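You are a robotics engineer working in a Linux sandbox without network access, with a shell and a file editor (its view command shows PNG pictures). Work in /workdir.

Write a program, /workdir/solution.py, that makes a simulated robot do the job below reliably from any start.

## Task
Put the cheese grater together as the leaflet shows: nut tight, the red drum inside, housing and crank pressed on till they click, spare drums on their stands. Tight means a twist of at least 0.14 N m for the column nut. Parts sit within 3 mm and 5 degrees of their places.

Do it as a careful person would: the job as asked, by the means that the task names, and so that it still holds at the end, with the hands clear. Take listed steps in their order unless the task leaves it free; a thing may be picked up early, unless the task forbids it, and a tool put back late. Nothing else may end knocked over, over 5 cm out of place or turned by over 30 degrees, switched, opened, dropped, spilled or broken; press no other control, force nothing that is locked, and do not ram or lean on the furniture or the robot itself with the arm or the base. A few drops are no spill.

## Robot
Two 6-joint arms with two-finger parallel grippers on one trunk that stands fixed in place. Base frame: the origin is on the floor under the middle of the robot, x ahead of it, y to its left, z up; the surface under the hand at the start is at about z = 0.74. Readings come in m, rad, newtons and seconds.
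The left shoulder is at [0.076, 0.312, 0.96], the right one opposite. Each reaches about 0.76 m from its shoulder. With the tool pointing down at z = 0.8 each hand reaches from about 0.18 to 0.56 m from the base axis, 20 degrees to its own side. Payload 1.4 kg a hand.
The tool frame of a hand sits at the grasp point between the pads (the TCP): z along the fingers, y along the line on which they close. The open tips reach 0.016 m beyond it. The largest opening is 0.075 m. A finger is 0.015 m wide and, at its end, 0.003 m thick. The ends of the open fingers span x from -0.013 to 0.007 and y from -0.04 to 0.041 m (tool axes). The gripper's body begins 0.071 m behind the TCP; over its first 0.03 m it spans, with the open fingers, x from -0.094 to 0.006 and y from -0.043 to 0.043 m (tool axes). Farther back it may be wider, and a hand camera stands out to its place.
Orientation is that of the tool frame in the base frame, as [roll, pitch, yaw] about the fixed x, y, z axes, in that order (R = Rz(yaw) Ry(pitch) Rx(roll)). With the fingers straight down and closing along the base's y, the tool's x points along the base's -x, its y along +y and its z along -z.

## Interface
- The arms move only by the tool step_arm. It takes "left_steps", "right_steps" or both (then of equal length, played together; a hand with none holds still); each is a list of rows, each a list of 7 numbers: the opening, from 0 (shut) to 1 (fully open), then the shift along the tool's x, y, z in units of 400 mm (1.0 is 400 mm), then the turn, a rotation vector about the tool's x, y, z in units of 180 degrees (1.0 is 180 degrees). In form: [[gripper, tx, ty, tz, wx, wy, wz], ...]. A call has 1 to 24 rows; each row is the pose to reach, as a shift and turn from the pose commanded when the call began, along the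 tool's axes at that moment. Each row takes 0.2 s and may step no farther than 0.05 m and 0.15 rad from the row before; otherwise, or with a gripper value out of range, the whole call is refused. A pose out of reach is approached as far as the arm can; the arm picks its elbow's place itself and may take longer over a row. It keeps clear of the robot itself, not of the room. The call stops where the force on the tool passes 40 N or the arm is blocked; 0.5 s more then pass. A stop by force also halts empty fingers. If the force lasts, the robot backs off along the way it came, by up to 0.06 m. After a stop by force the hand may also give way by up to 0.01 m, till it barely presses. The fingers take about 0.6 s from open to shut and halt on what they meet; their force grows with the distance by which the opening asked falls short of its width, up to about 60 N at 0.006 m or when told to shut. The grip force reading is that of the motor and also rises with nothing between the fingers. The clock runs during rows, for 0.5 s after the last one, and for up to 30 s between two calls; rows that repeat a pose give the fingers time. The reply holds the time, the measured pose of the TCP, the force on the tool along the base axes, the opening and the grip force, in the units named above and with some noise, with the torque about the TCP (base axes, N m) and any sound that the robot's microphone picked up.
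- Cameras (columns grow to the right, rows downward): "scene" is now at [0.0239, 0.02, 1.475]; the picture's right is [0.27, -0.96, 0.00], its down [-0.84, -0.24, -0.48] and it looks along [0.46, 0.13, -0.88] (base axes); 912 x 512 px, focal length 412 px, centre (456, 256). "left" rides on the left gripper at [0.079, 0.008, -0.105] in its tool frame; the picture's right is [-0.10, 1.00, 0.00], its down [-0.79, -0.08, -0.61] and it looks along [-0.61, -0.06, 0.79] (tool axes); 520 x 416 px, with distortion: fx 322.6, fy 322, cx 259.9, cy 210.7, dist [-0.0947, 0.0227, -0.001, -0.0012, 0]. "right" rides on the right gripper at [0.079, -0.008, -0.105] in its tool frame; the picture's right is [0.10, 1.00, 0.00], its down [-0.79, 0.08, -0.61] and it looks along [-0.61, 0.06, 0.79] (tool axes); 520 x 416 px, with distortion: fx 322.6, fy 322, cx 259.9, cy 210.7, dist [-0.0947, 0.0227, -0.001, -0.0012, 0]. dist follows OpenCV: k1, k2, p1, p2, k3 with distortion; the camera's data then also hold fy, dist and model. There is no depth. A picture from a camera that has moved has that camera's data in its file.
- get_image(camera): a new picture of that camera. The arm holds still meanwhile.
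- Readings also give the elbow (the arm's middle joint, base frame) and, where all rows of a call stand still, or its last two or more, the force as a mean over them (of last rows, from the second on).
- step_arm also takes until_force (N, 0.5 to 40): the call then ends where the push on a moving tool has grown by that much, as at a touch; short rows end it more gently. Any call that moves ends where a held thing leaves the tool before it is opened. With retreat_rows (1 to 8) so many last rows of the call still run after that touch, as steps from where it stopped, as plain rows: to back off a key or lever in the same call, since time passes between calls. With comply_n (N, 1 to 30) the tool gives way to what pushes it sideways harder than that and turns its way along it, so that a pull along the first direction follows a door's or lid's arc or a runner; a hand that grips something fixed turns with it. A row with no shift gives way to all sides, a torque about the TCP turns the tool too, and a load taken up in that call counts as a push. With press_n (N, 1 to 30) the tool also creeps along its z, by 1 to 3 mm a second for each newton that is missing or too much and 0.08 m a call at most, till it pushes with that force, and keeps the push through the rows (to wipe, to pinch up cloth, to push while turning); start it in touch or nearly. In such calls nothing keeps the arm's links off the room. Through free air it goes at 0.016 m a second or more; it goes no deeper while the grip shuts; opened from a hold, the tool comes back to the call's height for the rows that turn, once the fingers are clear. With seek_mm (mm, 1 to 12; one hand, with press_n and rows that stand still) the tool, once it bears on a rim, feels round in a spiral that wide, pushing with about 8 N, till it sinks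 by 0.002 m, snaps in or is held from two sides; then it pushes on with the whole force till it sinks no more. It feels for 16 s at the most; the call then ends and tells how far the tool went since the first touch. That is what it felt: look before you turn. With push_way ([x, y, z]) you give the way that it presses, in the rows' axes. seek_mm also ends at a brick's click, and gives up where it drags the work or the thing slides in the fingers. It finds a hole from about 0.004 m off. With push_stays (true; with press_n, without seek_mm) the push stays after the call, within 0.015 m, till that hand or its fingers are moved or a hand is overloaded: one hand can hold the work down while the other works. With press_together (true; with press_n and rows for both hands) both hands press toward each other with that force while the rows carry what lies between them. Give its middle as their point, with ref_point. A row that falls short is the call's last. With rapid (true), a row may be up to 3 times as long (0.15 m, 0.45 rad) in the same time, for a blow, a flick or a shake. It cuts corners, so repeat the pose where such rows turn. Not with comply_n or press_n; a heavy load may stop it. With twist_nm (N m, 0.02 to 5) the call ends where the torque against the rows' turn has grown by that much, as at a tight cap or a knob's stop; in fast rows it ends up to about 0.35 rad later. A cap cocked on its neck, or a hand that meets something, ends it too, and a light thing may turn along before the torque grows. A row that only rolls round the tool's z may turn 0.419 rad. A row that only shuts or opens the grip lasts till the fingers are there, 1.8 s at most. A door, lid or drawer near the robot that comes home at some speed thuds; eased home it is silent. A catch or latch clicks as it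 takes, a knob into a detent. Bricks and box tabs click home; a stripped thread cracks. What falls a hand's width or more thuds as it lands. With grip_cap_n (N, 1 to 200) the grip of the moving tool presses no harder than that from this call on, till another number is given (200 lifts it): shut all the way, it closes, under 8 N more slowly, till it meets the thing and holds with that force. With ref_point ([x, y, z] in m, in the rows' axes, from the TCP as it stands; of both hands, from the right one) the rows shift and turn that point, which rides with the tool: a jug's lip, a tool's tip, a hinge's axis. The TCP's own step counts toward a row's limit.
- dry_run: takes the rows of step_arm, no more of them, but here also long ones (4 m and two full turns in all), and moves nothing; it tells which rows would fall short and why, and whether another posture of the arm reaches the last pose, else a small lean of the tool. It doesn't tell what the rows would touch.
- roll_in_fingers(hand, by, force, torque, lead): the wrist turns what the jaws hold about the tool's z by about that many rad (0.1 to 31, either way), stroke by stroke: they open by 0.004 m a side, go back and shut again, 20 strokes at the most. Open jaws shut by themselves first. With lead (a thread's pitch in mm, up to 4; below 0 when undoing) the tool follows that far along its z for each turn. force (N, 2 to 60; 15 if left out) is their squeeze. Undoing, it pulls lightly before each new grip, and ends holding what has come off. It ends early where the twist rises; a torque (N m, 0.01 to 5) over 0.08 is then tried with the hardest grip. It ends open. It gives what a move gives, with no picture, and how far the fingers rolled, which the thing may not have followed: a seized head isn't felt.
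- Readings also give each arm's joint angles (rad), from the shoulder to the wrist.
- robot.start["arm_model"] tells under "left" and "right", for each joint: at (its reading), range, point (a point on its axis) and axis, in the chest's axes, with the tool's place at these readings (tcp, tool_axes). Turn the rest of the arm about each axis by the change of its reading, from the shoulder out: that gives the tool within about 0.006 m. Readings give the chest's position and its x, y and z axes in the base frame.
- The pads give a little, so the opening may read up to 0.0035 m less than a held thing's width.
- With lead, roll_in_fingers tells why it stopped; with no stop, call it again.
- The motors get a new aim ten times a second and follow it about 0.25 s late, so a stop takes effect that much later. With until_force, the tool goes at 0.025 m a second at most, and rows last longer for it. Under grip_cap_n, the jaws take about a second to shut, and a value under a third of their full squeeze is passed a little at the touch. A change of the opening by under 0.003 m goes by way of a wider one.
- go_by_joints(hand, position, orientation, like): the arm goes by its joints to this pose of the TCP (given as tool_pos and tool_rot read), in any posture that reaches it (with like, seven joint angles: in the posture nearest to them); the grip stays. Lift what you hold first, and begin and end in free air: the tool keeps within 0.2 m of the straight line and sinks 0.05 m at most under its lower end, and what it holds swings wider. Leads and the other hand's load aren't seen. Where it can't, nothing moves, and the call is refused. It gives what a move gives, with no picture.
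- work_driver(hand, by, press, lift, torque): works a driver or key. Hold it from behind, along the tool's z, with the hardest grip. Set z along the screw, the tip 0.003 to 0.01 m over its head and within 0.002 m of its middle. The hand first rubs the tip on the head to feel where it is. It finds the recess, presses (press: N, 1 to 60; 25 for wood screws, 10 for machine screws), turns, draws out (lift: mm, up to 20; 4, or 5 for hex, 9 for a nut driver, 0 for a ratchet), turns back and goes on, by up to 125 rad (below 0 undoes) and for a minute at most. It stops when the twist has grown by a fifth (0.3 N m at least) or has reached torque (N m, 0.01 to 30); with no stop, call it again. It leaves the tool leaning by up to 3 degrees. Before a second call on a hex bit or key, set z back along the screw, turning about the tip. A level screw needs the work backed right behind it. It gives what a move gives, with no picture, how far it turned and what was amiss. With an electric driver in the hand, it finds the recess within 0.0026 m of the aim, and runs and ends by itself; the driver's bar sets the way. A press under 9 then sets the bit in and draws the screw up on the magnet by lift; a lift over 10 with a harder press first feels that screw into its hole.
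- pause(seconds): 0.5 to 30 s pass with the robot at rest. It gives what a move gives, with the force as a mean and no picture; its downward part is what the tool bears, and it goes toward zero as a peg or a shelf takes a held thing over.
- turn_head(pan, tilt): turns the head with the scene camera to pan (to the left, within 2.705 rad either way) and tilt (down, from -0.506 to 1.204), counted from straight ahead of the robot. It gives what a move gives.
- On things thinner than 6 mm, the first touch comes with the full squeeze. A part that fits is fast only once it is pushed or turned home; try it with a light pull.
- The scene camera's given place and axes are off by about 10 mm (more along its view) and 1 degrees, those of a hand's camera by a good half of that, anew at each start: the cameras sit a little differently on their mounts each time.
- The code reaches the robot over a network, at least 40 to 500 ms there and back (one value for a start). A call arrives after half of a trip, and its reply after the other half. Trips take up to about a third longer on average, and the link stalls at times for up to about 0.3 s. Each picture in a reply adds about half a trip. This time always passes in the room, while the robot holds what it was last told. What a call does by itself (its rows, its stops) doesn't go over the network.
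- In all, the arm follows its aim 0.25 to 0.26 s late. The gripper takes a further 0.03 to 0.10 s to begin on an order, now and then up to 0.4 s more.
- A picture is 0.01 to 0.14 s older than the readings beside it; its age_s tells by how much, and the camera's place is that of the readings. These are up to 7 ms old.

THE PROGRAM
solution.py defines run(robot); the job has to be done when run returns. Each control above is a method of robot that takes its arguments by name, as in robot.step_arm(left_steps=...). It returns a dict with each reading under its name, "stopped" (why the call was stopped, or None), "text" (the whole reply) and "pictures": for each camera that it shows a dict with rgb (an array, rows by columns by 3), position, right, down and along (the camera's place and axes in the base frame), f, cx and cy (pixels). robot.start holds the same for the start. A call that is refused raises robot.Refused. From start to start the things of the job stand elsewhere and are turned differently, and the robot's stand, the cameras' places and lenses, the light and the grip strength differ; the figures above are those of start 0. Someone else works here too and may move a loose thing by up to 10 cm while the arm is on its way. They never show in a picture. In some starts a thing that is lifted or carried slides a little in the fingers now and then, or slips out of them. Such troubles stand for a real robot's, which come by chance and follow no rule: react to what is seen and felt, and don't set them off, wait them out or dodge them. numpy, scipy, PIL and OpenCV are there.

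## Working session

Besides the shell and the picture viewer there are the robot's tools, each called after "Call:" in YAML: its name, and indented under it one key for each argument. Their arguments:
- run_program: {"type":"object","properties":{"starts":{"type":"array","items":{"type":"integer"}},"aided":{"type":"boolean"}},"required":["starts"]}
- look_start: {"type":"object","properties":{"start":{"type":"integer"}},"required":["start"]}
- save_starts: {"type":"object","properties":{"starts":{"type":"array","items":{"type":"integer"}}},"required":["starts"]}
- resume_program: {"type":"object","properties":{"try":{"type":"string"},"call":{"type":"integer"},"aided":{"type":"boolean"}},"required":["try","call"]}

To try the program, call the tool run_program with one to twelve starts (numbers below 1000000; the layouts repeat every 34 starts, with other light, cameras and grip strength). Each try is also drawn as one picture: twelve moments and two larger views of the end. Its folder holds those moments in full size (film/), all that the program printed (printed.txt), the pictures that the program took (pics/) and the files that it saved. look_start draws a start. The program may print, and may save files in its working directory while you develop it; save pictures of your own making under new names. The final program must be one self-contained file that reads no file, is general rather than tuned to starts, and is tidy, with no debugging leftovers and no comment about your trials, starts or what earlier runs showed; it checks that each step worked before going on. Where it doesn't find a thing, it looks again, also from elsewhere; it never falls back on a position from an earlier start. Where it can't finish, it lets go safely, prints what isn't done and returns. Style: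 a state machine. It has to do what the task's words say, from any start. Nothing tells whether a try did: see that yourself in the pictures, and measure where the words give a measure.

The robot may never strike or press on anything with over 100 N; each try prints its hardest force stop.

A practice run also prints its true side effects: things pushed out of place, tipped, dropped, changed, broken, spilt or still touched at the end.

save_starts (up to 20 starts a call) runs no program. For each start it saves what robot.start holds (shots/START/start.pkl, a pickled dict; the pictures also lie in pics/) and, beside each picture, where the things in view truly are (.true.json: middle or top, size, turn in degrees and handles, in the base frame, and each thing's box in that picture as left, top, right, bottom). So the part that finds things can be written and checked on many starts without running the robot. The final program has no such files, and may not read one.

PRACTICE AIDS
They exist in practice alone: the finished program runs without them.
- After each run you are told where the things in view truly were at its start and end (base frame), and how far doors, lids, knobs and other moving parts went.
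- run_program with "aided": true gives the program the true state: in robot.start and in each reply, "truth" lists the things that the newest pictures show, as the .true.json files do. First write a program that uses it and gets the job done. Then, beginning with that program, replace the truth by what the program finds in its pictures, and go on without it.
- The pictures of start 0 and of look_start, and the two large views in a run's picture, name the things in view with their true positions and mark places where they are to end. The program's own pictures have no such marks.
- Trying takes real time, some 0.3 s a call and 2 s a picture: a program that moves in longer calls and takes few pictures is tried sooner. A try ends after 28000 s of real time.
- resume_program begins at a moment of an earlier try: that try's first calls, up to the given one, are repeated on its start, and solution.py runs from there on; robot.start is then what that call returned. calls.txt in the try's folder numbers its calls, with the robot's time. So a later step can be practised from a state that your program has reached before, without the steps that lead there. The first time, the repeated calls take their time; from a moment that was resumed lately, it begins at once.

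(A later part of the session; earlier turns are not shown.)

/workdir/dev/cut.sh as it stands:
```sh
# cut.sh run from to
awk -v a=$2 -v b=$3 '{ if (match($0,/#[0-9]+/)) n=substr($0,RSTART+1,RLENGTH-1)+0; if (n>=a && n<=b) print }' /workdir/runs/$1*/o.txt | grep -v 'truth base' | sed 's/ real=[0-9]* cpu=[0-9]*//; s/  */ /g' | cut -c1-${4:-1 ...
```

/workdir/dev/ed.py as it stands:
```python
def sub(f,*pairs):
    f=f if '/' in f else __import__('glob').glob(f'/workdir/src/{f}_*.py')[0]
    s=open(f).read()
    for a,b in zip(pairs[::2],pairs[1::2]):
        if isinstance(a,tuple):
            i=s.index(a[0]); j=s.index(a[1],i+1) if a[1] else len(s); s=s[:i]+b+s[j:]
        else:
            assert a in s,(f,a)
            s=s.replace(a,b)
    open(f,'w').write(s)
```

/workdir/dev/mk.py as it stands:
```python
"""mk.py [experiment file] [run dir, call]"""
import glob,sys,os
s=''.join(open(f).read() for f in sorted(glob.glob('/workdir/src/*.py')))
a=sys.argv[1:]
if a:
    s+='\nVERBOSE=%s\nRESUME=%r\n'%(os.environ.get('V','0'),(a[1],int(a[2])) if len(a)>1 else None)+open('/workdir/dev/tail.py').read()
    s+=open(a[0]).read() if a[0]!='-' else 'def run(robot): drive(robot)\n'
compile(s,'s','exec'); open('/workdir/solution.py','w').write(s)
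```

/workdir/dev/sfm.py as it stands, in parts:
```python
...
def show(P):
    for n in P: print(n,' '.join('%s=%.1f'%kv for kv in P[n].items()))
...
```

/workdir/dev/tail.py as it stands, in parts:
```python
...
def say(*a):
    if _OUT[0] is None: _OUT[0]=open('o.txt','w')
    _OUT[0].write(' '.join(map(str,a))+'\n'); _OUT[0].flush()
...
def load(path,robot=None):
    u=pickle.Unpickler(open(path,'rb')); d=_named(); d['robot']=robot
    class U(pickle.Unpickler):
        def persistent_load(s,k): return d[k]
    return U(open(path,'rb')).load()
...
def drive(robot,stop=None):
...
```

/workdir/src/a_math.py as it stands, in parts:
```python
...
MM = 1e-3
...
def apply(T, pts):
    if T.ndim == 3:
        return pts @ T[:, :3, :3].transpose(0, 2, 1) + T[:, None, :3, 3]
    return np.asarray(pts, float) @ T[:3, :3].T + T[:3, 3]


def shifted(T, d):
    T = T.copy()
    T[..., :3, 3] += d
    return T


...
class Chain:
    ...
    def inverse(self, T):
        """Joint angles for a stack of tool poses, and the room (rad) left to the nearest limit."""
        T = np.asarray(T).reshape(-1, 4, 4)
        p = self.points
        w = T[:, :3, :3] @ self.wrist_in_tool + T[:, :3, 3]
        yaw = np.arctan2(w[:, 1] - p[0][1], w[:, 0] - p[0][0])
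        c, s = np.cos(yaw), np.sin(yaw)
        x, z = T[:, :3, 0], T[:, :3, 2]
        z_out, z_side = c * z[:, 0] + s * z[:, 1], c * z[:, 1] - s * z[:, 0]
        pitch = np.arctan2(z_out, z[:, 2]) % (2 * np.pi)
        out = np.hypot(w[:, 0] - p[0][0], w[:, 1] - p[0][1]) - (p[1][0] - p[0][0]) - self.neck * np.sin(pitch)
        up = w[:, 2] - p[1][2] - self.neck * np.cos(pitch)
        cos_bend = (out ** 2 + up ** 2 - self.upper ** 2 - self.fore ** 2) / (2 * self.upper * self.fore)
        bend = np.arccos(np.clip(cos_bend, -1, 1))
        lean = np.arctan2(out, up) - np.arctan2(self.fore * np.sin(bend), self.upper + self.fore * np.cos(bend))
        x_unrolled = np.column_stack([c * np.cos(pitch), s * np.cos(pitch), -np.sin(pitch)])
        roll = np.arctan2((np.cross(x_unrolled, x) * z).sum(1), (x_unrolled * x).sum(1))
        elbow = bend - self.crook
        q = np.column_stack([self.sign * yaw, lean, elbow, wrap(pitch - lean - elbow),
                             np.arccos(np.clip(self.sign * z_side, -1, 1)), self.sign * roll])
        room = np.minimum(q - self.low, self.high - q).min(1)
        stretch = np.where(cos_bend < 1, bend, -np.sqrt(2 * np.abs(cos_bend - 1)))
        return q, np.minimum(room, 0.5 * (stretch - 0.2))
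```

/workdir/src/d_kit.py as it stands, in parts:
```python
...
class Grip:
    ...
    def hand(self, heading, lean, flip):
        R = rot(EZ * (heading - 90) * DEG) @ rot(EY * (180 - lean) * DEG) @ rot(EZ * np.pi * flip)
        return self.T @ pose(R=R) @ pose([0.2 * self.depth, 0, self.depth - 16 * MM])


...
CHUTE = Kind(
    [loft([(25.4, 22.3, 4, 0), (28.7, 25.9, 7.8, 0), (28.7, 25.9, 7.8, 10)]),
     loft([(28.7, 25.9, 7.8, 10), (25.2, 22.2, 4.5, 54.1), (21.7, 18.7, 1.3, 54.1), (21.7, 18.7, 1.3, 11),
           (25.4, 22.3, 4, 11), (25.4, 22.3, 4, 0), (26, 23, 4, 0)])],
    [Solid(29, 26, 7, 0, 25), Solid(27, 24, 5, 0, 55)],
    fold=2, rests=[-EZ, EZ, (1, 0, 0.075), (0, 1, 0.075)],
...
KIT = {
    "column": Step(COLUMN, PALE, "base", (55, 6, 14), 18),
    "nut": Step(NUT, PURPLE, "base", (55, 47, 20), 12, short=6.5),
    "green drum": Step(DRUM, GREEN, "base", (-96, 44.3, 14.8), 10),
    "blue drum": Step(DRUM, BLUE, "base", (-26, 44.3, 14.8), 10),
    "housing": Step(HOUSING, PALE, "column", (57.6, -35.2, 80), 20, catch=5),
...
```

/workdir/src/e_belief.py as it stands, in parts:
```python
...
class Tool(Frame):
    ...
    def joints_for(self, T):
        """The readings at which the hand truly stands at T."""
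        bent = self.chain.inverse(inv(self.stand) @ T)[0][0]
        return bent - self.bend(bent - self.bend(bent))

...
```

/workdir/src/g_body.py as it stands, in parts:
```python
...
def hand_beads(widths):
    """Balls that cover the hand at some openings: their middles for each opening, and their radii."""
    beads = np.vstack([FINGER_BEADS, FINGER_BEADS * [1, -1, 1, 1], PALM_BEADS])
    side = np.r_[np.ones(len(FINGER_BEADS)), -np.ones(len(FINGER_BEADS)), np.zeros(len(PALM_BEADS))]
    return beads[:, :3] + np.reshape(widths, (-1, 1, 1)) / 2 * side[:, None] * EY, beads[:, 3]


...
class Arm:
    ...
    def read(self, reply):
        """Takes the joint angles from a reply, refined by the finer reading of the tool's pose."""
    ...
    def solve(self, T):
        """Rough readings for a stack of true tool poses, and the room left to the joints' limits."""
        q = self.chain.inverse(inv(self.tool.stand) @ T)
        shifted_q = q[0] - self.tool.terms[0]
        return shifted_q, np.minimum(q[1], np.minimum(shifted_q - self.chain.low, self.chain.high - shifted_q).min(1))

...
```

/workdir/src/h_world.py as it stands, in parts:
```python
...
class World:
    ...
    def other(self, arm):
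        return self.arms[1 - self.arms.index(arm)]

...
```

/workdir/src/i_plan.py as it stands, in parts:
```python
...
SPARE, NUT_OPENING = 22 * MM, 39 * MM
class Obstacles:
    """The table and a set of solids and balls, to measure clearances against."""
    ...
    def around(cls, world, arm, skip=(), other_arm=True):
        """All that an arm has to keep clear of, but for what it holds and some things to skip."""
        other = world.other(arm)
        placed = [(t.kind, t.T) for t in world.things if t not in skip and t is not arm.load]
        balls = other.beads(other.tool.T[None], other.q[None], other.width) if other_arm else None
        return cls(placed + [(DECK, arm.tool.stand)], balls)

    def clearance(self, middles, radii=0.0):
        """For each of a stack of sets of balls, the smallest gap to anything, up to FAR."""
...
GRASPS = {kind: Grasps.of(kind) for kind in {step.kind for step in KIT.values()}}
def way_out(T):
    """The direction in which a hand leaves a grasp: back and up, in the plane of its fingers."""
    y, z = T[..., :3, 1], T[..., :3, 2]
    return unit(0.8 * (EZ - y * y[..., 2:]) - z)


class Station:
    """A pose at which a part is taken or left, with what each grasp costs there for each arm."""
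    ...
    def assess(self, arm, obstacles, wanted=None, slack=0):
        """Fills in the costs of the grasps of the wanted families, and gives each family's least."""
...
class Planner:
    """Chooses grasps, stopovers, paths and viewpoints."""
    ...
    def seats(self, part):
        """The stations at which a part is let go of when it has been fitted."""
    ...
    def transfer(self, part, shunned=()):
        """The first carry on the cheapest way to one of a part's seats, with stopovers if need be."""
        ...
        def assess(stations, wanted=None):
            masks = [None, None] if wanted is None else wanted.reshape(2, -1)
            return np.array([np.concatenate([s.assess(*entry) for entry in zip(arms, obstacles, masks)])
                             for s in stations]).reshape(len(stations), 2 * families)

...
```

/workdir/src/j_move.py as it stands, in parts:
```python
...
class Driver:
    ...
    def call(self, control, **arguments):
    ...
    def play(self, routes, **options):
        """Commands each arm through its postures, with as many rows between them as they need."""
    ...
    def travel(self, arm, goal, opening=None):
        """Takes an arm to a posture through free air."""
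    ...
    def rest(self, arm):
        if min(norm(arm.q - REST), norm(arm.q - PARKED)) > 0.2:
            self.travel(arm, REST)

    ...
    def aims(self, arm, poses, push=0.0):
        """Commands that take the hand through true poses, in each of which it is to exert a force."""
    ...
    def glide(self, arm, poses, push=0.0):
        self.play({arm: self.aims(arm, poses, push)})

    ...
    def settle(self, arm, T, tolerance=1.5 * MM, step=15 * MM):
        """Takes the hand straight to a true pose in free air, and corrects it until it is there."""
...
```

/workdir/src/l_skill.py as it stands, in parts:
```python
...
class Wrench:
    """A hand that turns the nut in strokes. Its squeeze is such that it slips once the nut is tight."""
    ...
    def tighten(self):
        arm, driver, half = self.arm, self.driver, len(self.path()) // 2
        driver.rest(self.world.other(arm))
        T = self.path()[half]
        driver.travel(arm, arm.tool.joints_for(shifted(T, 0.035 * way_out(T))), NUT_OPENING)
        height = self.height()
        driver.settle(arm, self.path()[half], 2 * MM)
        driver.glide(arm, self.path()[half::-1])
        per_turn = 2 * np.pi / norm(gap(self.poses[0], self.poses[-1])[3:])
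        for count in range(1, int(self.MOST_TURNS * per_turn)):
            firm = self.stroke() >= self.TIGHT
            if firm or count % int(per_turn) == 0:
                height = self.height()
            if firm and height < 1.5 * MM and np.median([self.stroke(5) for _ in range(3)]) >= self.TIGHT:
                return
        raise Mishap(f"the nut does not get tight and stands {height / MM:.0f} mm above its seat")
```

```bash
cd /workdir; grep -v "^ *File\|^    [a-z^~]" runs/027*/o.txt | cut -c1-150 | head -30
```

```text
== #77 t=165 real=0 cpu=3 tighten nut
  #79 pic right
     nut True q0.75 n104 s11 d[ 0.3  2.8 -3.9  0.4 -0.1 -0.1] 
   height 7.7
start 173.3 [ -2.4  22.1 -12.5  20.6  -0.5   5.8] [-5.2 -2.6 -6.1] 0.0388 [6.7, 2.5, -2.1]
 pause 174.4 [ -2.4  35.5 -22.9  11.9  -0.3   6. ] [ -3.2  -1.9 -10.7] 0.0388 [7.5, 2.2, -1.7]
 pause 175.4 [ -2.5   9.3 -30.4 -18.5  -0.8   4.9] [9.5 2.3 0.6] 0.0388 [8.6, 1.8, 1.4]
 pause 176.5 [ -2.6   9.1 -29.9 -18.5  -0.8   4.7] [9.5 2.2 0.6] 0.0388 [7.5, 2.1, 1.7]
 pause 177.6 [ -2.6   8.5 -28.7 -19.1  -0.8   4.7] [9.5 2.2 0.6] 0.0388 [6.7, 1.3, 2.0]
 pause 178.6 [ -2.5   8.2 -28.1 -19.3  -0.8   4.8] [9.4 2.3 0.6] 0.0388 [7.1, 1.7, 1.8]
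open stroke 182.2 [-11.3 -29.  -13.8 -76.6  -5.4   4.3] [28.2  2.4 18.6] 0.0384 [0.5, -0.4, 3.2]
 pause 183.3 [ -7.  -17.1  18.2  -6.   -3.    4.4] [-0.5 -3.1  3.4] 0.0388 [-6.0, -1.7, -0.7]
 pause 184.4 [ -6.9 -18.6  12.8  -3.9  -1.8   4.3] [ 1.  -2.9  5.3] 0.0388 [-6.3, -2.1, -0.3]
 pause 185.4 [ -6.7 -18.5  12.7  -3.9  -1.8   4.5] [ 1.  -2.8  5.3] 0.0388 [-6.5, -2.3, 0.2]
back 189.6 [-3.3  8.8  0.9 10.8  0.3  1.5] [-3.5 -2.8 -3.4] 0.0388 [-1.9, -0.5, 0.2]
 pause 190.7 [ -2.8  13.4 -11.8   4.6  -1.1   2.2] [-0.3 -1.2 -3.5] 0.0388 [6.3, 1.1, -0.1]
 pause 191.8 [ -2.8   3.8 -15.   -8.1  -0.5   2.6] [4.9 0.5 0.7] 0.0386 [7.8, 2.7, 2.4]
 pause 192.8 [ -2.8   3.8 -15.   -8.1  -0.5   2.6] [4.9 0.5 0.7] 0.0386 [7.1, 2.2, 2.0]
grip 194.1 [ -0.2  -3.1  -1.2 -15.6  -7.6   1.3] [3.9 2.6 0.7] 0.0269 [-4.8, -0.4, 0.5]
 pause 195.1 [ -0.7  -3.9  -0.9 -16.8  -7.3   2.7] [4.3 2.5 0.9] 0.0269 [0.4, 0.2, -0.1]
 pause 196.2 [ -0.9  -4.   -0.8 -16.9  -7.3   2.5] [4.3 2.4 0.9] 0.0269 [-0.4, 0.1, 0.5]
 pause 197.3 [ -0.9  -4.   -0.8 -16.9  -7.3   2.4] [4.3 2.4 0.9] 0.0269 [0.6, 0.2, -0.1]
 pause 198.3 [ -0.9  -4.   -0.8 -16.9  -7.3   2.4] [4.3 2.4 0.9] 0.0269 [0.8, 0.8, 0.1]
  #100 pic right
Traceback (most recent call last):
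SystemError
```

```bash
cd /workdir; ls runs/027_start53/film runs/026_start53/film; python3 - <<'E'
import cv2,glob,numpy as np
fs=sorted(glob.glob('/workdir/runs/027_start53/film/*'))[-6:]
ims=[cv2.resize(cv2.imread(f)[20:260,250:490],None,fx=1.7,fy=1.7,interpolation=cv2.INTER_CUBIC) for f in fs]
ims=[(255*(i/255.)**.7).astype(np.uint8) for i in ims]
cv2.imwrite('/workdir/v/a.png',np.vstack([np.hstack(ims[:3]),np.hstack(ims[3:])]))
E
```

```text
runs/026_start53/film:
00_0s.png
01_43s.png
02_56s.png
03_82s.png
04_99s.png
05_124s.png
06_139s.png
07_165s.png
08_183s.png
09_214s.png
10_243s.png
11_266s.png

runs/027_start53/film:
00_165s.png
01_165s.png
02_173s.png
03_173s.png
04_173s.png
05_183s.png
06_183s.png
07_194s.png
08_194s.png
09_194s.png
10_198s.png
11_198s.png
```

View /workdir/v/a.png

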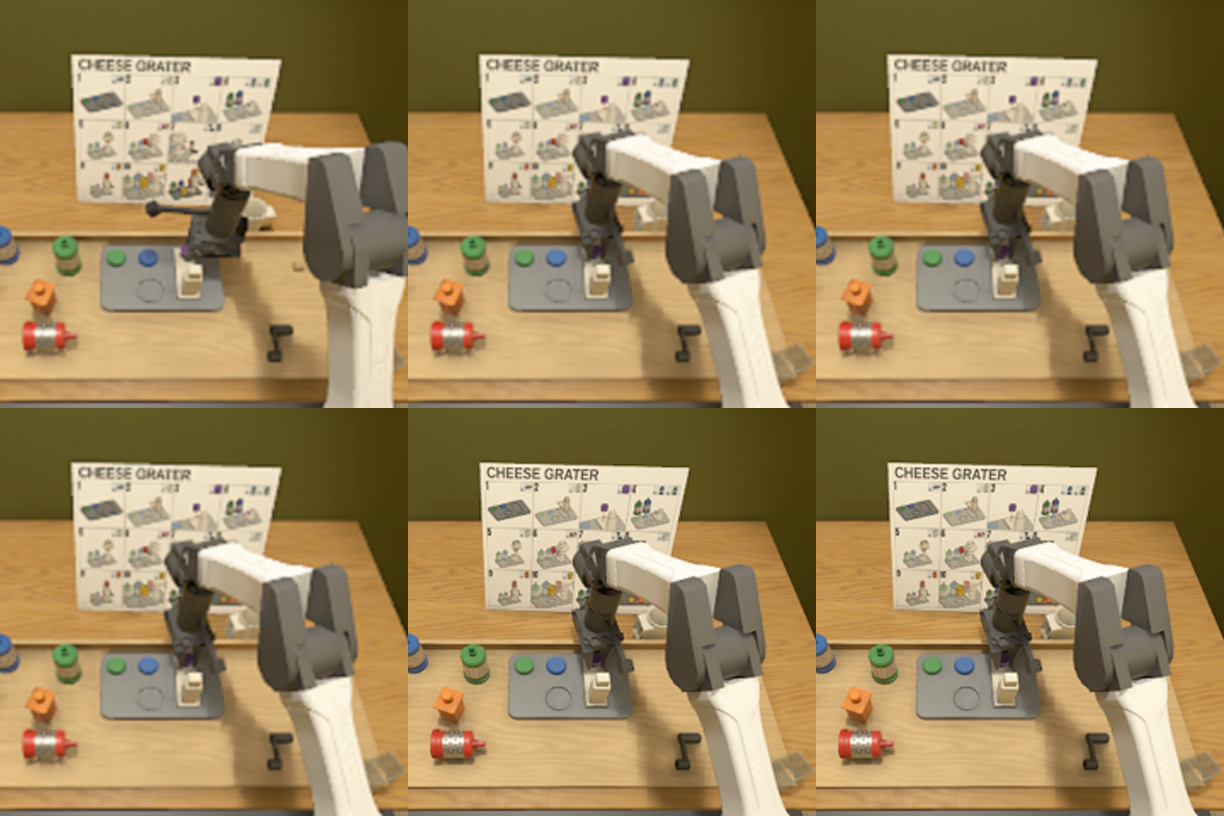

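```bash
cd /workdir; cat > /tmp/x.py <<'E'
def run(robot):
    job=drive(robot,lambda j,s:True); d=job.driver; arm=job.world.arms[1]
    def m(): return '%s'%np.round((arm.q-arm.aim)[1:4]*1e3).astype(int)
    def go(q,n,k=3):
        q=np.array(q); d.play({arm:list(np.linspace(arm.aim,q,n+1)[1:])}); o=[m()]
        for _ in range(k): d.call('pause',seconds=0.5); o.append(m())
        say(np.round(q[1:],2).tolist(),*o)
    H=[.3,.6,1.25,1.1,1.59,.2]
    go(H,8,1)
    for q3,q4 in ((.7,1.3),(.6,1.3),(.52,1.3),(.45,1.3),(.45,1.0),(.7,1.5),(.35,1.3)):
        go([.3,1.1,q3,q4,1.59,.2],12); go(H,15,1)
    go([.3,1.1,.8,1.2,1.59,.2],12,1); go(H[:5]+[2.0],15,2)
    go([.3,1.1,.45,1.44,1.59,.2],15,1); go(H[:5]+[2.0],15,2)
    go([.3,1.1,.45,1.44,1.59,-.8],15,1); go(H[:5]+[1.0],15,2)
E
python3 dev/mk.py /tmp/x.py 025_start53 77
```

```text
(no output)
```

Call:
resume_program:
  try: "025_start53"
  call: 77

```text
start 53: the program ran to its end; ended at 279 s after 60 calls; force stops 0; side effects: none; picture: runs/028_start53/film.png
truly, at the start (base frame, m): grater column middle [0.411, -0.501, 0.795], turned 154.0 degrees; coarse drum middle [0.307, 0.132, 0.784], turned 0.0 degrees; fine drum middle [0.487, 0.112, 0.802], turned -90.0 degrees; medium drum middle [0.515, 0.252, 0.802], turned -114.0 degrees; feed chute middle [0.254, -0.486, 0.779], turned 113.0 degrees; food pusher middle [0.387, 0.155, 0.793], turned 160.0 degrees; catch cup middle [0.419, 0.297, 0.778], turned 93.0 degrees; column nut middle [0.272, -0.057, 0.761], turned 119.0 degrees; grater housing middle [0.597, -0.298, 0.777], turned -30.0 degrees; grater crank middle [0.299, -0.316, 0.763], turned 0.0 degrees; green napkin middle [0.349, 0.583, 0.76], its own corners [[0.371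, 0.568, 0.74], [0.333, 0.462, 0.741], [0.396, 0.543, 0.751], [0.332, 0.727, 0.741]], 18% lying open; grater board middle [0.397, -0.088, 0.759], turned -90.0 degrees; grater base middle [0.452, -0.088, 0.768], turned -90.0 degrees; red striped towel middle [0.605, 0.532, 0.759], its own corners [[0.58, 0.619, 0.753], [0.514, 0.499, 0.741], [0.592, 0.423, 0.742], [0.778, 0.571, 0.742]], 31% lying open
truly, at the end (base frame, m): grater column middle [0.457, -0.143, 0.809], turned -90.0 degrees; coarse drum middle [0.307, 0.132, 0.784], turned 0.0 degrees; fine drum middle [0.487, 0.112, 0.802], turned -90.0 degrees; medium drum middle [0.515, 0.252, 0.802], turned -114.0 degrees; food pusher middle [0.387, 0.155, 0.793], turned 160.0 degrees; catch cup middle [0.419, 0.297, 0.778], turned 93.0 degrees; column nut middle [0.499, -0.143, 0.787], turned -73.0 degrees; grater housing middle [0.597, -0.298, 0.777], turned -30.0 degrees; grater crank middle [0.299, -0.316, 0.763], turned 0.0 degrees; grater base middle [0.452, -0.088, 0.768], turned -90.0 degrees; grater board middle [0.397, -0.088, 0.759], turned -90.0 degrees; grater leaflet middle [0.766, -0.112, 0.873], turned -92.0 degrees; green napkin middle [0.349, 0.583, 0.76], its own corners [[0.371, 0.568, 0.74], [0.333, 0.462, 0.741], [0.396, 0.543, 0.751], [0.332, 0.727, 0.741]], 18% lying open
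```

```bash
cd /workdir; cat runs/028*/o.txt | cut -c1-150 | head -40
```

```text
== #77 t=165 real=0 cpu=3 tighten nut
[0.6, 1.25, 1.1, 1.59, 0.2] [13  8 -2] [11  9 -4]
[1.1, 0.7, 1.3, 1.59, 0.2] [-10  -9  11] [-10  -9  11] [-10  -9  11] [-10  -9  10]
[0.6, 1.25, 1.1, 1.59, 0.2] [ 19 -19  12] [ 19 -18  13]
[1.1, 0.6, 1.3, 1.59, 0.2] [  0 -21  17] [  0 -13  13] [ -1 -12  13] [ -1 -12  13]
[0.6, 1.25, 1.1, 1.59, 0.2] [ 16 -11   7] [ 17 -11   6]
[1.1, 0.52, 1.3, 1.59, 0.2] [ 11 -27  17] [  9 -19  12] [ 16 -32  19] [ 16 -32  19]
[0.6, 1.25, 1.1, 1.59, 0.2] [11 21 -1] [12 16  0]
[1.1, 0.45, 1.3, 1.59, 0.2] [ 37 -31  36] [ 29 -38  25] [ 29 -29  24] [ 29 -29  24]
[0.6, 1.25, 1.1, 1.59, 0.2] [19  8  3] [18 12  1]
[1.1, 0.45, 1.0, 1.59, 0.2] [ 36 -38  41] [ 38 -42  29] [ 39 -35  29] [ 38 -34  29]
[0.6, 1.25, 1.1, 1.59, 0.2] [  5  25 -12] [  6  29 -10]
[1.1, 0.7, 1.5, 1.59, 0.2] [-16   6  -1] [-16   6  -2] [-16   6  -2] [-16   6  -2]
[0.6, 1.25, 1.1, 1.59, 0.2] [ 21 -16  11] [ 21 -16  11]
[1.1, 0.35, 1.3, 1.59, 0.2] [ 30 -67  60] [ 12 -83  37] [ 13 -83  37] [ 13 -83  37]
[0.6, 1.25, 1.1, 1.59, 0.2] [12 14  1] [12 15  1]
[1.1, 0.8, 1.2, 1.59, 0.2] [-7 -2 10] [-10   3  -1]
[0.6, 1.25, 1.1, 1.59, 2.0] [ 20 -13   3] [ 19 -11   5] [ 19 -10   5]
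[1.1, 0.45, 1.44, 1.59, 0.2] [ 35 -40  32] [ 38 -40  22]
[0.6, 1.25, 1.1, 1.59, 2.0] [17  7 10] [18  7 10] [18  6 10]
[1.1, 0.45, 1.44, 1.59, -0.8] [-9  3 -4] [ 1 -6  5]
[0.6, 1.25, 1.1, 1.59, 1.0] [15  8  9] [14 15  6] [14 14  6]
```

```bash
cd /workdir; cat > /tmp/x.py <<'E'
def run(robot):
    def stroke(s,rows=None):
        arm,d,path=s.arm,s.driver,s.path()
        def m(): return '%s'%np.round((arm.q-arm.aim)*1e3).astype(int)
        def go(t,qs,k=1):
            t0=REC.last['clock']; d.play({arm:list(qs)}); o=['%.1f'%(REC.last['clock']-t0),m()]
            for _ in range(k): d.call('pause',seconds=0.5); o.append(m())
            say(t,*o)
        Q=np.array(d.aims(arm,path)); e=np.eye(6)
        for name,off,n in (('up40',-.08*e[1],15),('up40 q6-.3',-.08*e[1]-.3*e[5],15),('up40 short',-.08*e[1],12),('up40 shorter',-.08*e[1],8),('up10',-.02*e[1],15),('orig',0*e[1],15),('orig short',0*e[1],12),('orig shorter',0*e[1],8)):
            go(name+' start',[Q[0]+off]); go('   end',Q[1:n]+off); go('   back',(Q[:n-1]+off)[::-1],0)
        raise SystemError
    Wrench.stroke=stroke
    drive(robot,lambda j,s:j.mishaps>2)
E
python3 dev/mk.py /tmp/x.py 025_start53 77
```

```text
(no output)
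```

Call:
resume_program:
  try: "025_start53"
  call: 77

```text
start 53: the program ran to its end; ended at 247 s after 44 calls; force stops 0; side effects: gr column is still touched; picture: runs/029_start53/film.png
truly, at the start (base frame, m): grater column middle [0.411, -0.501, 0.795], turned 154.0 degrees; coarse drum middle [0.307, 0.132, 0.784], turned 0.0 degrees; fine drum middle [0.487, 0.112, 0.802], turned -90.0 degrees; medium drum middle [0.515, 0.252, 0.802], turned -114.0 degrees; feed chute middle [0.254, -0.486, 0.779], turned 113.0 degrees; food pusher middle [0.387, 0.155, 0.793], turned 160.0 degrees; catch cup middle [0.419, 0.297, 0.778], turned 93.0 degrees; column nut middle [0.272, -0.057, 0.761], turned 119.0 degrees; grater housing middle [0.597, -0.298, 0.777], turned -30.0 degrees; grater crank middle [0.299, -0.316, 0.763], turned 0.0 degrees; green napkin middle [0.349, 0.583, 0.76], its own corners [[0.371, 0.568, 0.74], [0.333, 0.462, 0.741], [0.396, 0.543, 0.751], [0.332, 0.727, 0.741]], 18% lying open; grater board middle [0.397, -0.088, 0.759], turned -90.0 degrees; grater base middle [0.452, -0.088, 0.768], turned -90.0 degrees; red striped towel middle [0.605, 0.532, 0.759], its own corners [[0.58, 0.619, 0.753], [0.514, 0.499, 0.741], [0.592, 0.423, 0.742], [0.778, 0.571, 0.742]], 31% lying open
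truly, at the end (base frame, m): grater column middle [0.458, -0.143, 0.809], turned -90.0 degrees; coarse drum middle [0.307, 0.132, 0.784], turned 0.0 degrees; fine drum middle [0.487, 0.112, 0.802], turned -90.0 degrees; medium drum middle [0.515, 0.252, 0.802], turned -114.0 degrees; feed chute middle [0.254, -0.486, 0.779], turned 113.0 degrees; food pusher middle [0.387, 0.155, 0.793], turned 160.0 degrees; catch cup middle [0.419, 0.297, 0.778], turned 93.0 degrees; column nut middle [0.499, -0.143, 0.786], turned -40.0 degrees; grater housing middle [0.597, -0.298, 0.777], turned -30.0 degrees; grater crank middle [0.299, -0.316, 0.763], turned 0.0 degrees; grater base middle [0.452, -0.088, 0.768], turned -90.0 degrees; grater board middle [0.397, -0.088, 0.759], turned -90.0 degrees; grater leaflet middle [0.766, -0.112, 0.873], turned -92.0 degrees; green napkin middle [0.349, 0.583, 0.76], its own corners [[0.371, 0.568, 0.74], [0.333, 0.462, 0.741], [0.396, 0.543, 0.751], [0.332, 0.727, 0.741]], 18% lying open
```

```bash
cd /workdir; cat runs/029*/o.txt | cut -c1-150 | head -30
```

```text
== #77 t=165 real=0 cpu=3 tighten nut
  #79 pic right
     nut True q0.78 n104 s12 d[ 0.4  2.9 -4.   0.5 -0.1 -0.1] 
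   height 7.8
up40 start 1.0 [ -2  -1 -13  -9  -4   0] [ -2  -3 -14  -6  -4   0]
   end 3.5 [  7  -1   2 -13 -51 -15] [ 6 -2 18 -3 -8 -7]
   back 3.6 [ -3  40 -39  30  -1   2]
up40 q6-.3 start 1.4 [ -2   2 -21   9  -2   5] [ -2   4 -31  12  -1   5]
   end 3.6 [ -7  17  25  33  26 -18] [ -7  16  49  60  21 -15]
   back 3.6 [ -2  36 -36  35  -1   7]
up40 short start 1.3 [ -4   5 -48  13   1  -5] [ -2  11 -46  22   1  -5]
   end 2.9 [ 10 -23 -11 -33 -55  -7] [  5 -19  20  -7 -10  -6]
   back 3.0 [ -3  28 -35  34  -3   2]
up40 shorter start 0.8 [ -3  39 -42  25  -2   2] [ -2  40 -36  24  -1   3]
   end 2.2 [ 12   3 -10  -3 -25  -5] [ 5  2  5 16 -8 -4]
   back 2.1 [ -4  50 -68  55  -1   7]
up10 start 1.0 [ -3 -15 -15 -12   1   4] [ -3  -3 -25   5   0   4]
   end 3.7 [  1  -6   1 -90 -22   3] [ 1 -6 14 -8 -4  4]
   back 3.7 [ -4  24 -30  31  -2   3]
orig start 0.8 [ -2 -27  10 -28   0   3] [ -1 -25   7 -20   1   3]
   end 3.5 [-11 -14  -2 -41  -3  -1] [ -6 -12  11  -9   2   0]
   back 3.6 [ -4  15 -16  17   0   7]
orig short start 0.7 [ -4  15 -19   8   0   6] [ -4  16 -12   8   0   7]
   end 3.0 [  1 -33 -25 -92 -17   2] [  1 -22  24 -27  -9   5]
   back 3.0 [ -2  33 -32  35  -1   5]
orig shorter start 0.8 [ -2  35 -38  20  -1   4] [ -2  35 -29  18  -1   5]
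   end 2.1 [ 12 -44 -31 -86 -24  -1] [ 12 -17   4 -27 -21   1]
   back 2.2 [ -3  50 -54  51  -1   5]
Traceback (most recent call last):
  File "solution.py", line 2565, in drive
```

```bash
cd /workdir; cat > /tmp/e.py <<'E'
exec(open('/workdir/dev/ed.py').read())
sub('a','0.5 * (stretch - 0.2))','0.7 * (stretch - 0.34))')
sub('l','''        arm, driver, half = self.arm, self.driver, len(self.path()) // 2
        driver.rest(self.world.other(arm))
        T = self.path()[half]
        driver.travel(arm, arm.tool.joints_for(shifted(T, 0.035 * way_out(T))), NUT_OPENING)
        height = self.height()
        driver.settle(arm, self.path()[half], 2 * MM)
        driver.glide(arm, self.path()[half::-1])
''','''        arm, driver, above = self.arm, self.driver, shifted(self.path(), 0.035 * way_out(self.path()))
        entry = arm.solve(above)[1].argmax()
        driver.rest(self.world.other(arm))
        driver.travel(arm, arm.tool.joints_for(above[entry]), NUT_OPENING)
        height = self.height()
        driver.settle(arm, self.path()[entry], 2 * MM)
        driver.glide(arm, self.path()[entry::-1])
''')
E
python3 /tmp/e.py; cat > /tmp/x.py <<'E'
def run(robot):
    old=Wrench.stroke; N=[0]
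    def stroke(s,rows=None):
        arm,d,path=s.arm,s.driver,s.path()
        def m(): return '%s'%np.round((arm.q-arm.aim)*1e3).astype(int)
        def go(t,qs,k=1):
            t0=REC.last['clock']; d.play({arm:list(qs)}); o=['%.1f'%(REC.last['clock']-t0),m()]
            for _ in range(k): d.call('pause',seconds=0.5); o.append(m())
            say(t,*o)
        N[0]+=1
        if N[0]==1:
            Q=np.array(d.aims(arm,path)); e=np.eye(6); say(np.round(Q[[0,7,-1]],2).tolist())
            for name,off,n in (('up40',-.08*e[1],15),('up100',-.2*e[1],15),('orig',0*e[1],15),('orig shorter',0*e[1],8)):
                go(name+' start',[Q[0]+off]); go('   end',Q[1:n]+off); go('   back',(Q[:n-1]+off)[::-1],0)
        if N[0]>5: raise SystemError
        r=old(s,rows); say(m()); return r
    Wrench.stroke=stroke
    drive(robot,lambda j,s:j.mishaps>2)
E
python3 dev/mk.py /tmp/x.py 025_start53 77
```

```text
(no output)
```

Call:
resume_program:
  try: "025_start53"
  call: 77

```text
start 53: the program ran to its end; ended at 261 s after 35 calls; force stops 0; side effects: none; picture: runs/030_start53/film.png
truly, at the start (base frame, m): grater column middle [0.411, -0.501, 0.795], turned 154.0 degrees; coarse drum middle [0.307, 0.132, 0.784], turned 0.0 degrees; fine drum middle [0.487, 0.112, 0.802], turned -90.0 degrees; medium drum middle [0.515, 0.252, 0.802], turned -114.0 degrees; feed chute middle [0.254, -0.486, 0.779], turned 113.0 degrees; food pusher middle [0.387, 0.155, 0.793], turned 160.0 degrees; catch cup middle [0.419, 0.297, 0.778], turned 93.0 degrees; column nut middle [0.272, -0.057, 0.761], turned 119.0 degrees; grater housing middle [0.597, -0.298, 0.777], turned -30.0 degrees; grater crank middle [0.299, -0.316, 0.763], turned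 0.0 degrees; green napkin middle [0.349, 0.583, 0.76], its own corners [[0.371, 0.568, 0.74], [0.333, 0.462, 0.741], [0.396, 0.543, 0.751], [0.332, 0.727, 0.741]], 18% lying open; grater board middle [0.397, -0.088, 0.759], turned -90.0 degrees; grater base middle [0.452, -0.088, 0.768], turned -90.0 degrees; red striped towel middle [0.605, 0.532, 0.759], its own corners [[0.58, 0.619, 0.753], [0.514, 0.499, 0.741], [0.592, 0.423, 0.742], [0.778, 0.571, 0.742]], 31% lying open
truly, at the end (base frame, m): grater column middle [0.457, -0.144, 0.809], turned -90.0 degrees; coarse drum middle [0.307, 0.132, 0.784], turned 0.0 degrees; fine drum middle [0.487, 0.112, 0.802], turned -90.0 degrees; medium drum middle [0.515, 0.252, 0.802], turned -114.0 degrees; feed chute middle [0.254, -0.486, 0.779], turned 113.0 degrees; food pusher middle [0.387, 0.155, 0.793], turned 160.0 degrees; catch cup middle [0.419, 0.297, 0.778], turned 93.0 degrees; column nut middle [0.498, -0.144, 0.786], turned 92.0 degrees; grater housing middle [0.597, -0.298, 0.777], turned -30.0 degrees; grater crank middle [0.299, -0.316, 0.763], turned 0.0 degrees; grater base middle [0.452, -0.089, 0.768], turned -90.0 degrees; grater board middle [0.397, -0.088, 0.759], turned -90.0 degrees; grater leaflet middle [0.766, -0.112, 0.873], turned -92.0 degrees; green napkin middle [0.349, 0.583, 0.76], its own corners [[0.371, 0.568, 0.74], [0.333, 0.462, 0.741], [0.396, 0.543, 0.751], [0.332, 0.727, 0.741]], 18% lying open
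```

```bash
cd /workdir; cat runs/030*/o.txt | cut -c1-150 | head -30
```

```text
== #77 t=165 real=0 cpu=3 tighten nut
  #79 pic right
     nut True q0.81 n103 s9 d[ 0.2  2.8 -3.4  0.4 -0.  -0. ] 
   height 7.4
[[0.39, 1.09, 0.9, 1.2, 1.55, -0.87], [0.33, 1.21, 0.7, 1.28, 1.59, 0.06], [0.27, 1.08, 0.91, 1.19, 1.63, 0.97]]
up40 start 0.8 [-4 19 -1  2 -2 -1] [-4 19  0  0  0 -1]
   end 4.1 [ 4 10  8 -6 -4 -3] [ 4 10  9 -7 -4 -3]
   back 3.9 [-4 14 -3 -1  5  5]
up100 start 1.1 [-5 20 -8 12  2  5] [-4 19 -7 10  3  6]
   end 4.0 [  4  20 -15   6  -2  -8] [  4  20 -14   5  -2  -8]
   back 4.1 [ -5  20 -12   6   2   3]
orig start 1.2 [ -7 -10  -4   4   1  -3] [ -5 -10  -5   6   1  -4]
   end 4.0 [  3  21 -12   3  -6  -5] [  3  21 -13   3  -6  -5]
   back 4.0 [ -4  20 -11   4   1   5]
orig shorter start 0.7 [ -4  20 -11   4   1   5] [ -4  20 -11   4   1   5]
   end 2.2 [ 2 -8  2  1 -4 -5] [ 2 -6  0  3 -4 -5]
   back 2.3 [ -4  20 -14   6   4   5]
   twist 0.06 [-0.12, 0.11, 0.06] 0.0271 [-1.1  0.6 -1.8]
[ -4  21 -14   4   2   3]
   twist 0.06 [-0.05, -0.08, 0.06] 0.0266 [-0.4  0.1 -2.2]
[ -3  21 -13   1   6   6]
   twist 0.09 [-0.16, 0.19, 0.05] 0.0269 [-0.2  0.  -1.5]
[ -3  19 -15   7   4   6]
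  #108 pic right
     nut True q0.83 n102 s5 d[-0.   2.  -2.5 -0.3  0.2  0.1] 
   height 6.2
   twist 0.05 [0.03, 0.01, 0.04] 0.0271 [ 0.3 -2.  -0.7]
[-4 12  4 -5  4  4]
   twist 0.07 [0.14, -0.06, 0.05] 0.0269 [-0.2 -1.7 -2.1]
[-3 14  0  0  2  3]
```

```bash
cd /workdir; cat > /tmp/q.py <<'E'
import sys; sys.argv=['x']
exec(open('/workdir/dev/show.py').read())
W=load('runs/025_start39/a270.pkl'); P=Planner(W); c=W.parts['chute']
for t in W.things: print(t.name,t.middle*1e3,end='; ')
for arm in W.arms:
    ob=Obstacles.around(W,arm,[c],other_arm=False)
    print(np.isfinite(Station(c,c.T).assess(arm,ob)).sum(),np.isfinite(P.seats(c)[0].assess(arm,ob)).sum())
print(P.transfer(c))
E
python3 /tmp/q.py; bash dev/cut.sh 025_start47 58 85 | grep -v "pic\|^==" | cut -c1-110;  bash dev/cut.sh 025_start47 424 473 | grep -v "pic\|^==" | cut -c1-110
```

```text
base [448.2  23.7 769. ]; board [395.7  22.4 757.6]; leaflet [720.7  41.9 876.5]; column [455.  -31.4 808.8]; nut [495.7 -30.8 781.9]; green drum [492.3 119.3 816.4]; blue drum [492.8  49.4 816.3]; housing [413.9 -34.1 882.2]; red drum [413.8 -37.9 883.8]; crank [ 416.2 -100.4  856.4]; chute [ 403.8 -246.   780.2]; pusher [272.1 345.5 786.7]; cup [448.7 517.8 762.5]; 0 2
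0 2
None
 nut True q0.72 n81 s7 d[ 0.6 0.3 -0.6 -1.1 0.9 -1.7] err [-4.8 -7.5 2.3] tilt 2.0/0
 > to 3 #69 h 12.9 [ 2.6 1.6 12.9] [ 0.3 -0.7 -0.1] F [0.0, 0.7, 3.6] w 0.0266
 > to 3 #71 h 12.5 [ 1.6 1.6 12.5] [ 0.2 -0.6 0. ] F [-6.2, -3.4, 3.8] w 0.0266
 nut True q0.84 n32 s7 d[ 0.6 -0.3 -5.8 2.5 0.5 -0.3] err [-10.3 -7. 3.3] tilt 2.8/2
 nut False q0.26 n21 s3 d[-0.2 -0.3 -0. -0.3 0.3 0.5] err [-10.2 -6.9 3.2] tilt 2.8/2
 > to 3 #78 h 14.1 [-5.1 -1.1 14.1] [-0.6 1. 0.1] F [-2.8, 0.3, 5.2] w 0.0266
 > to 3 #82 h 14.6 [ 4.5 2. 14.6] [ 0.5 -1.1 0.2] F [-0.5, 0.5, 3.9] w 0.0266
 > to 3 #85 h 14.5 [ 4.9 2.3 14.5] [ 0.6 -1.6 -0.1] F [-0.2, 0.5, 4.6] w 0.0266
 pusher True q0.79 n217 s3 d[-2.2 -0.3 -1.3 1.2 0.7 -1.2] err [ 1.3 -8.3 1.4] tilt 85.9/85
 pusher True q0.74 n217 s1 d[-0.1 -0.2 -0.2 -0. 0.1 -0.1] err [-1.5 -8.2 0.3] tilt 0.7/1
 pusher True q0.75 n217 s0 d[ 0. 0. -0.2 0. 0.1 0. ] err [-1.6 -8.6 0.3] tilt 0.1/0
 > to 49 #435 h 54.6 [ 0.7 -1.6 54.6] [-0.3 -0.3 -0.3] F [0.4, 1.0, 1.2] w 0.0205
 > to 43 #436 h 45.0 [ 0.1 -0.1 45. ] [-0.1 0.1 0. ] F [0.0, -0.1, 0.8] w 0.0205
 > to 33 #437 h 36.1 [ 0.1 -0.7 36.1] [-0.1 -0. 0. ] F [0.3, 0.6, 0.2] w 0.0205
 > to 24 #438 h 26.0 [ 1.1 0.6 26. ] [ 0. -0.1 -0.2] F [-0.2, 0.6, 0.9] w 0.0205
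 > to 14 #439 h 16.4 [-0.4 -1.3 16.4] [-0.1 0.1 -0.1] F [-0.1, 0.3, 0.6] w 0.0205
 > to 4 #440 h 13.4 [ 0.3 -0.9 13.4] [-0.4 -0.3 -0.3] F [-2.1, 0.4, 2.3] w 0.0205
 > to 20 #441 h 20.4 [-0.5 0.4 20.4] [ 0.2 0.2 -0.1] F [-0.5, 0.2, -3.5] w 0.0205
 > to 4 #442 h 13.0 [-0.3 -1.8 13. ] [-0.5 -0.1 -0.3] F [-0.6, 1.0, 3.1] w 0.0205
 > to 20 #443 h 19.7 [-0.6 0.1 19.7] [ 0. 0.1 -0.1] F [0.0, 0.1, -3.6] w 0.0205
 pusher True q0.71 n217 s1 d[-0. 0.2 -0.4 0.3 0.1 0. ] err [-1. -8.6 0.6] tilt 0.4/0
 pusher True q0.58 n272 s9 d[ 0.1 0. -1.1 -0.4 -0.2 -0.1] err [-1.4 -7.6 0.1] tilt 0.5/0
 > to 4 #447 h 12.9 [ 0.2 -1.8 12.9] [-0.7 -0.3 -0.2] F [-0.4, 1.2, 1.8] w 0.0205
 > to 20 #448 h 19.4 [-0.3 -0.6 19.4] [ 0.1 0.4 -0.1] F [-0.2, -0.4, -2.7] w 0.0205
 > to 4 #449 h 13.2 [ 0.4 -1.3 13.2] [-0.6 -0.4 -0.2] F [-0.3, -0.2, 2.0] w 0.0205
 > to 20 #450 h 23.1 [ 0.2 0.6 23.1] [-0. -0.1 0.1] F [-3.7, 1.1, -1.5] w 0.0205
 pusher True q0.72 n217 s1 d[ 0. 0.1 -0.1 0.3 0.1 -0. ] err [-1.1 -7. 0.3] tilt 0.4/0
 > to 4 #452 h 12.8 [ 1. -0.7 12.8] [-0.6 -0.7 -0.7] F [-3.3, 1.5, 2.9] w 0.0205
 > to 20 #453 h 20.2 [ 1. 0.3 20.2] [-0.1 -0.2 -0.2] F [1.0, 0.0, -2.6] w 0.0205
 > to 4 #454 h 13.0 [ 0.7 -1.2 13. ] [-0.5 -0.4 -0.2] F [0.4, 0.5, 3.0] w 0.0205
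 > to 20 #455 h 19.6 [-0.3 -2.3 19.6] [ 0.1 0.1 -0. ] F [-1.1, 0.0, -2.9] w 0.0205
 pusher True q0.71 n217 s0 d[-0. 0.1 -0.1 0.2 0.1 -0. ] err [-0.8 -8.6 0.4] tilt 0.5/0
 > to 4 #457 h 13.1 [-0.3 -2. 13.1] [-0.5 -0.4 -0.4] F [-0.1, 1.2, 1.1] w 0.0205
 > to 20 #458 h 20.8 [ 1. 1.2 20.8] [-0. -0.2 0.1] F [0.6, -1.2, -1.9] w 0.0205
 > to 4 #459 h 11.7 [ 0.1 0.3 11.7] [-0.3 -0.6 -0.3] F [-0.7, 1.2, 1.0] w 0.0205
 > to 20 #460 h 19.5 [ 0.4 -0.9 19.5] [0. 0.5 0. ] F [0.1, -0.4, -1.2] w 0.0205
 pusher True q0.71 n217 s0 d[ 0. 0.1 -0.4 0.2 0. 0. ] err [-0.9 -6.7 0.3] tilt 1.0/0
 crank False q0.34 n106 s11 d[-0.5 -0.4 -0.2 -0.3 -0.2 -0.4] err [-6.9 -8.1 1.3] tilt 88.7/89
 pusher False q0.60 n261 s7 d[-0.5 0.2 0.2 -0.3 0.1 -0.5] err [-1.2 -6.9 0.6] tilt 1.0/0
 > to 4 #464 h 12.7 [ 0.1 -1. 12.7] [-0.4 -0.1 -0.3] F [-1.3, 0.7, 2.5] w 0.0205
 > to 20 #465 h 21.9 [-1.6 -1. 21.9] [ 0.1 -0.2 0.2] F [-0.2, 0.6, -0.8] w 0.0205
 > to 4 #466 h 5.8 [-0.7 -1.4 5.8] [ 0. 0.1 -0.1] F [-0.1, -0.3, 1.2] w 0.0205
 > to -4 #467 h -0.7 [ 0.7 -0.1 -0.7] [-0.3 -0.1 -0.3] F [0.1, 0.0, 1.9] w 0.0205
 pusher False q0.76 n210 s0 d[-0.5 0.5 0.7 -0.4 0.3 -0.3] err [ 0. -6.3 -0.8] tilt 0.7/0
 pusher True q0.61 n237 s2 d[-0.2 0.4 -2.3 -0.4 0.6 0.8] err [ 0.1 -6.2 0.7] tilt 0.5/0
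 misfit 0.8 mm 0.7 deg in base [ 54. -33.8 162.6]
 truth pusher [0.518, -0.044, 0.955] -91.0 0
 cup True q0.78 n73 s0 d[ 0.1 0.1 -0.2 -0.1 -0.2 -0.3] err [ 1.6 -6. -1.8] tilt 0.1/0
```

```bash
cd /workdir; cat > /tmp/q.py <<'E'
import sys; sys.argv=['x']
exec(open('/workdir/dev/show.py').read())
print({n:len(GRASPS[s.kind].G) for n,s in KIT.items()})
itself=Obstacles([(CHUTE,np.eye(4))],table=-1)
for grip in CHUTE.grips:
    m,r=hand_beads([grip.width,grip.width+8*MM])
    print([ (l,np.round(itself.clearance(apply(grip.hand(grip.headings[0],l,f),m),np.where(r>.01,r,0))*1e3,1).tolist()) for l in (0,20,40,90) for f in (0,1)])
E
python3 /tmp/q.py
```

```text
{'column': 97, 'nut': 5328, 'green drum': 1416, 'blue drum': 1416, 'housing': 137, 'red drum': 1416, 'crank': 593, 'chute': 8, 'pusher': 314, 'cup': 912}
[(0, [0.5, 2.9]), (0, [0.5, 2.9]), (20, [-0.7, 2.5]), (20, [0.5, 2.6]), (40, [-1.3, 2.5]), (40, [0.5, 3.0]), (90, [0.4, 2.8]), (90, [-1.5, 2.5])]
[(0, [0.5, 2.9]), (0, [0.5, 2.9]), (20, [-0.7, 2.5]), (20, [0.5, 2.6]), (40, [-1.3, 2.5]), (40, [0.5, 3.0]), (90, [-0.1, 2.7]), (90, [-1.5, 2.5])]
```

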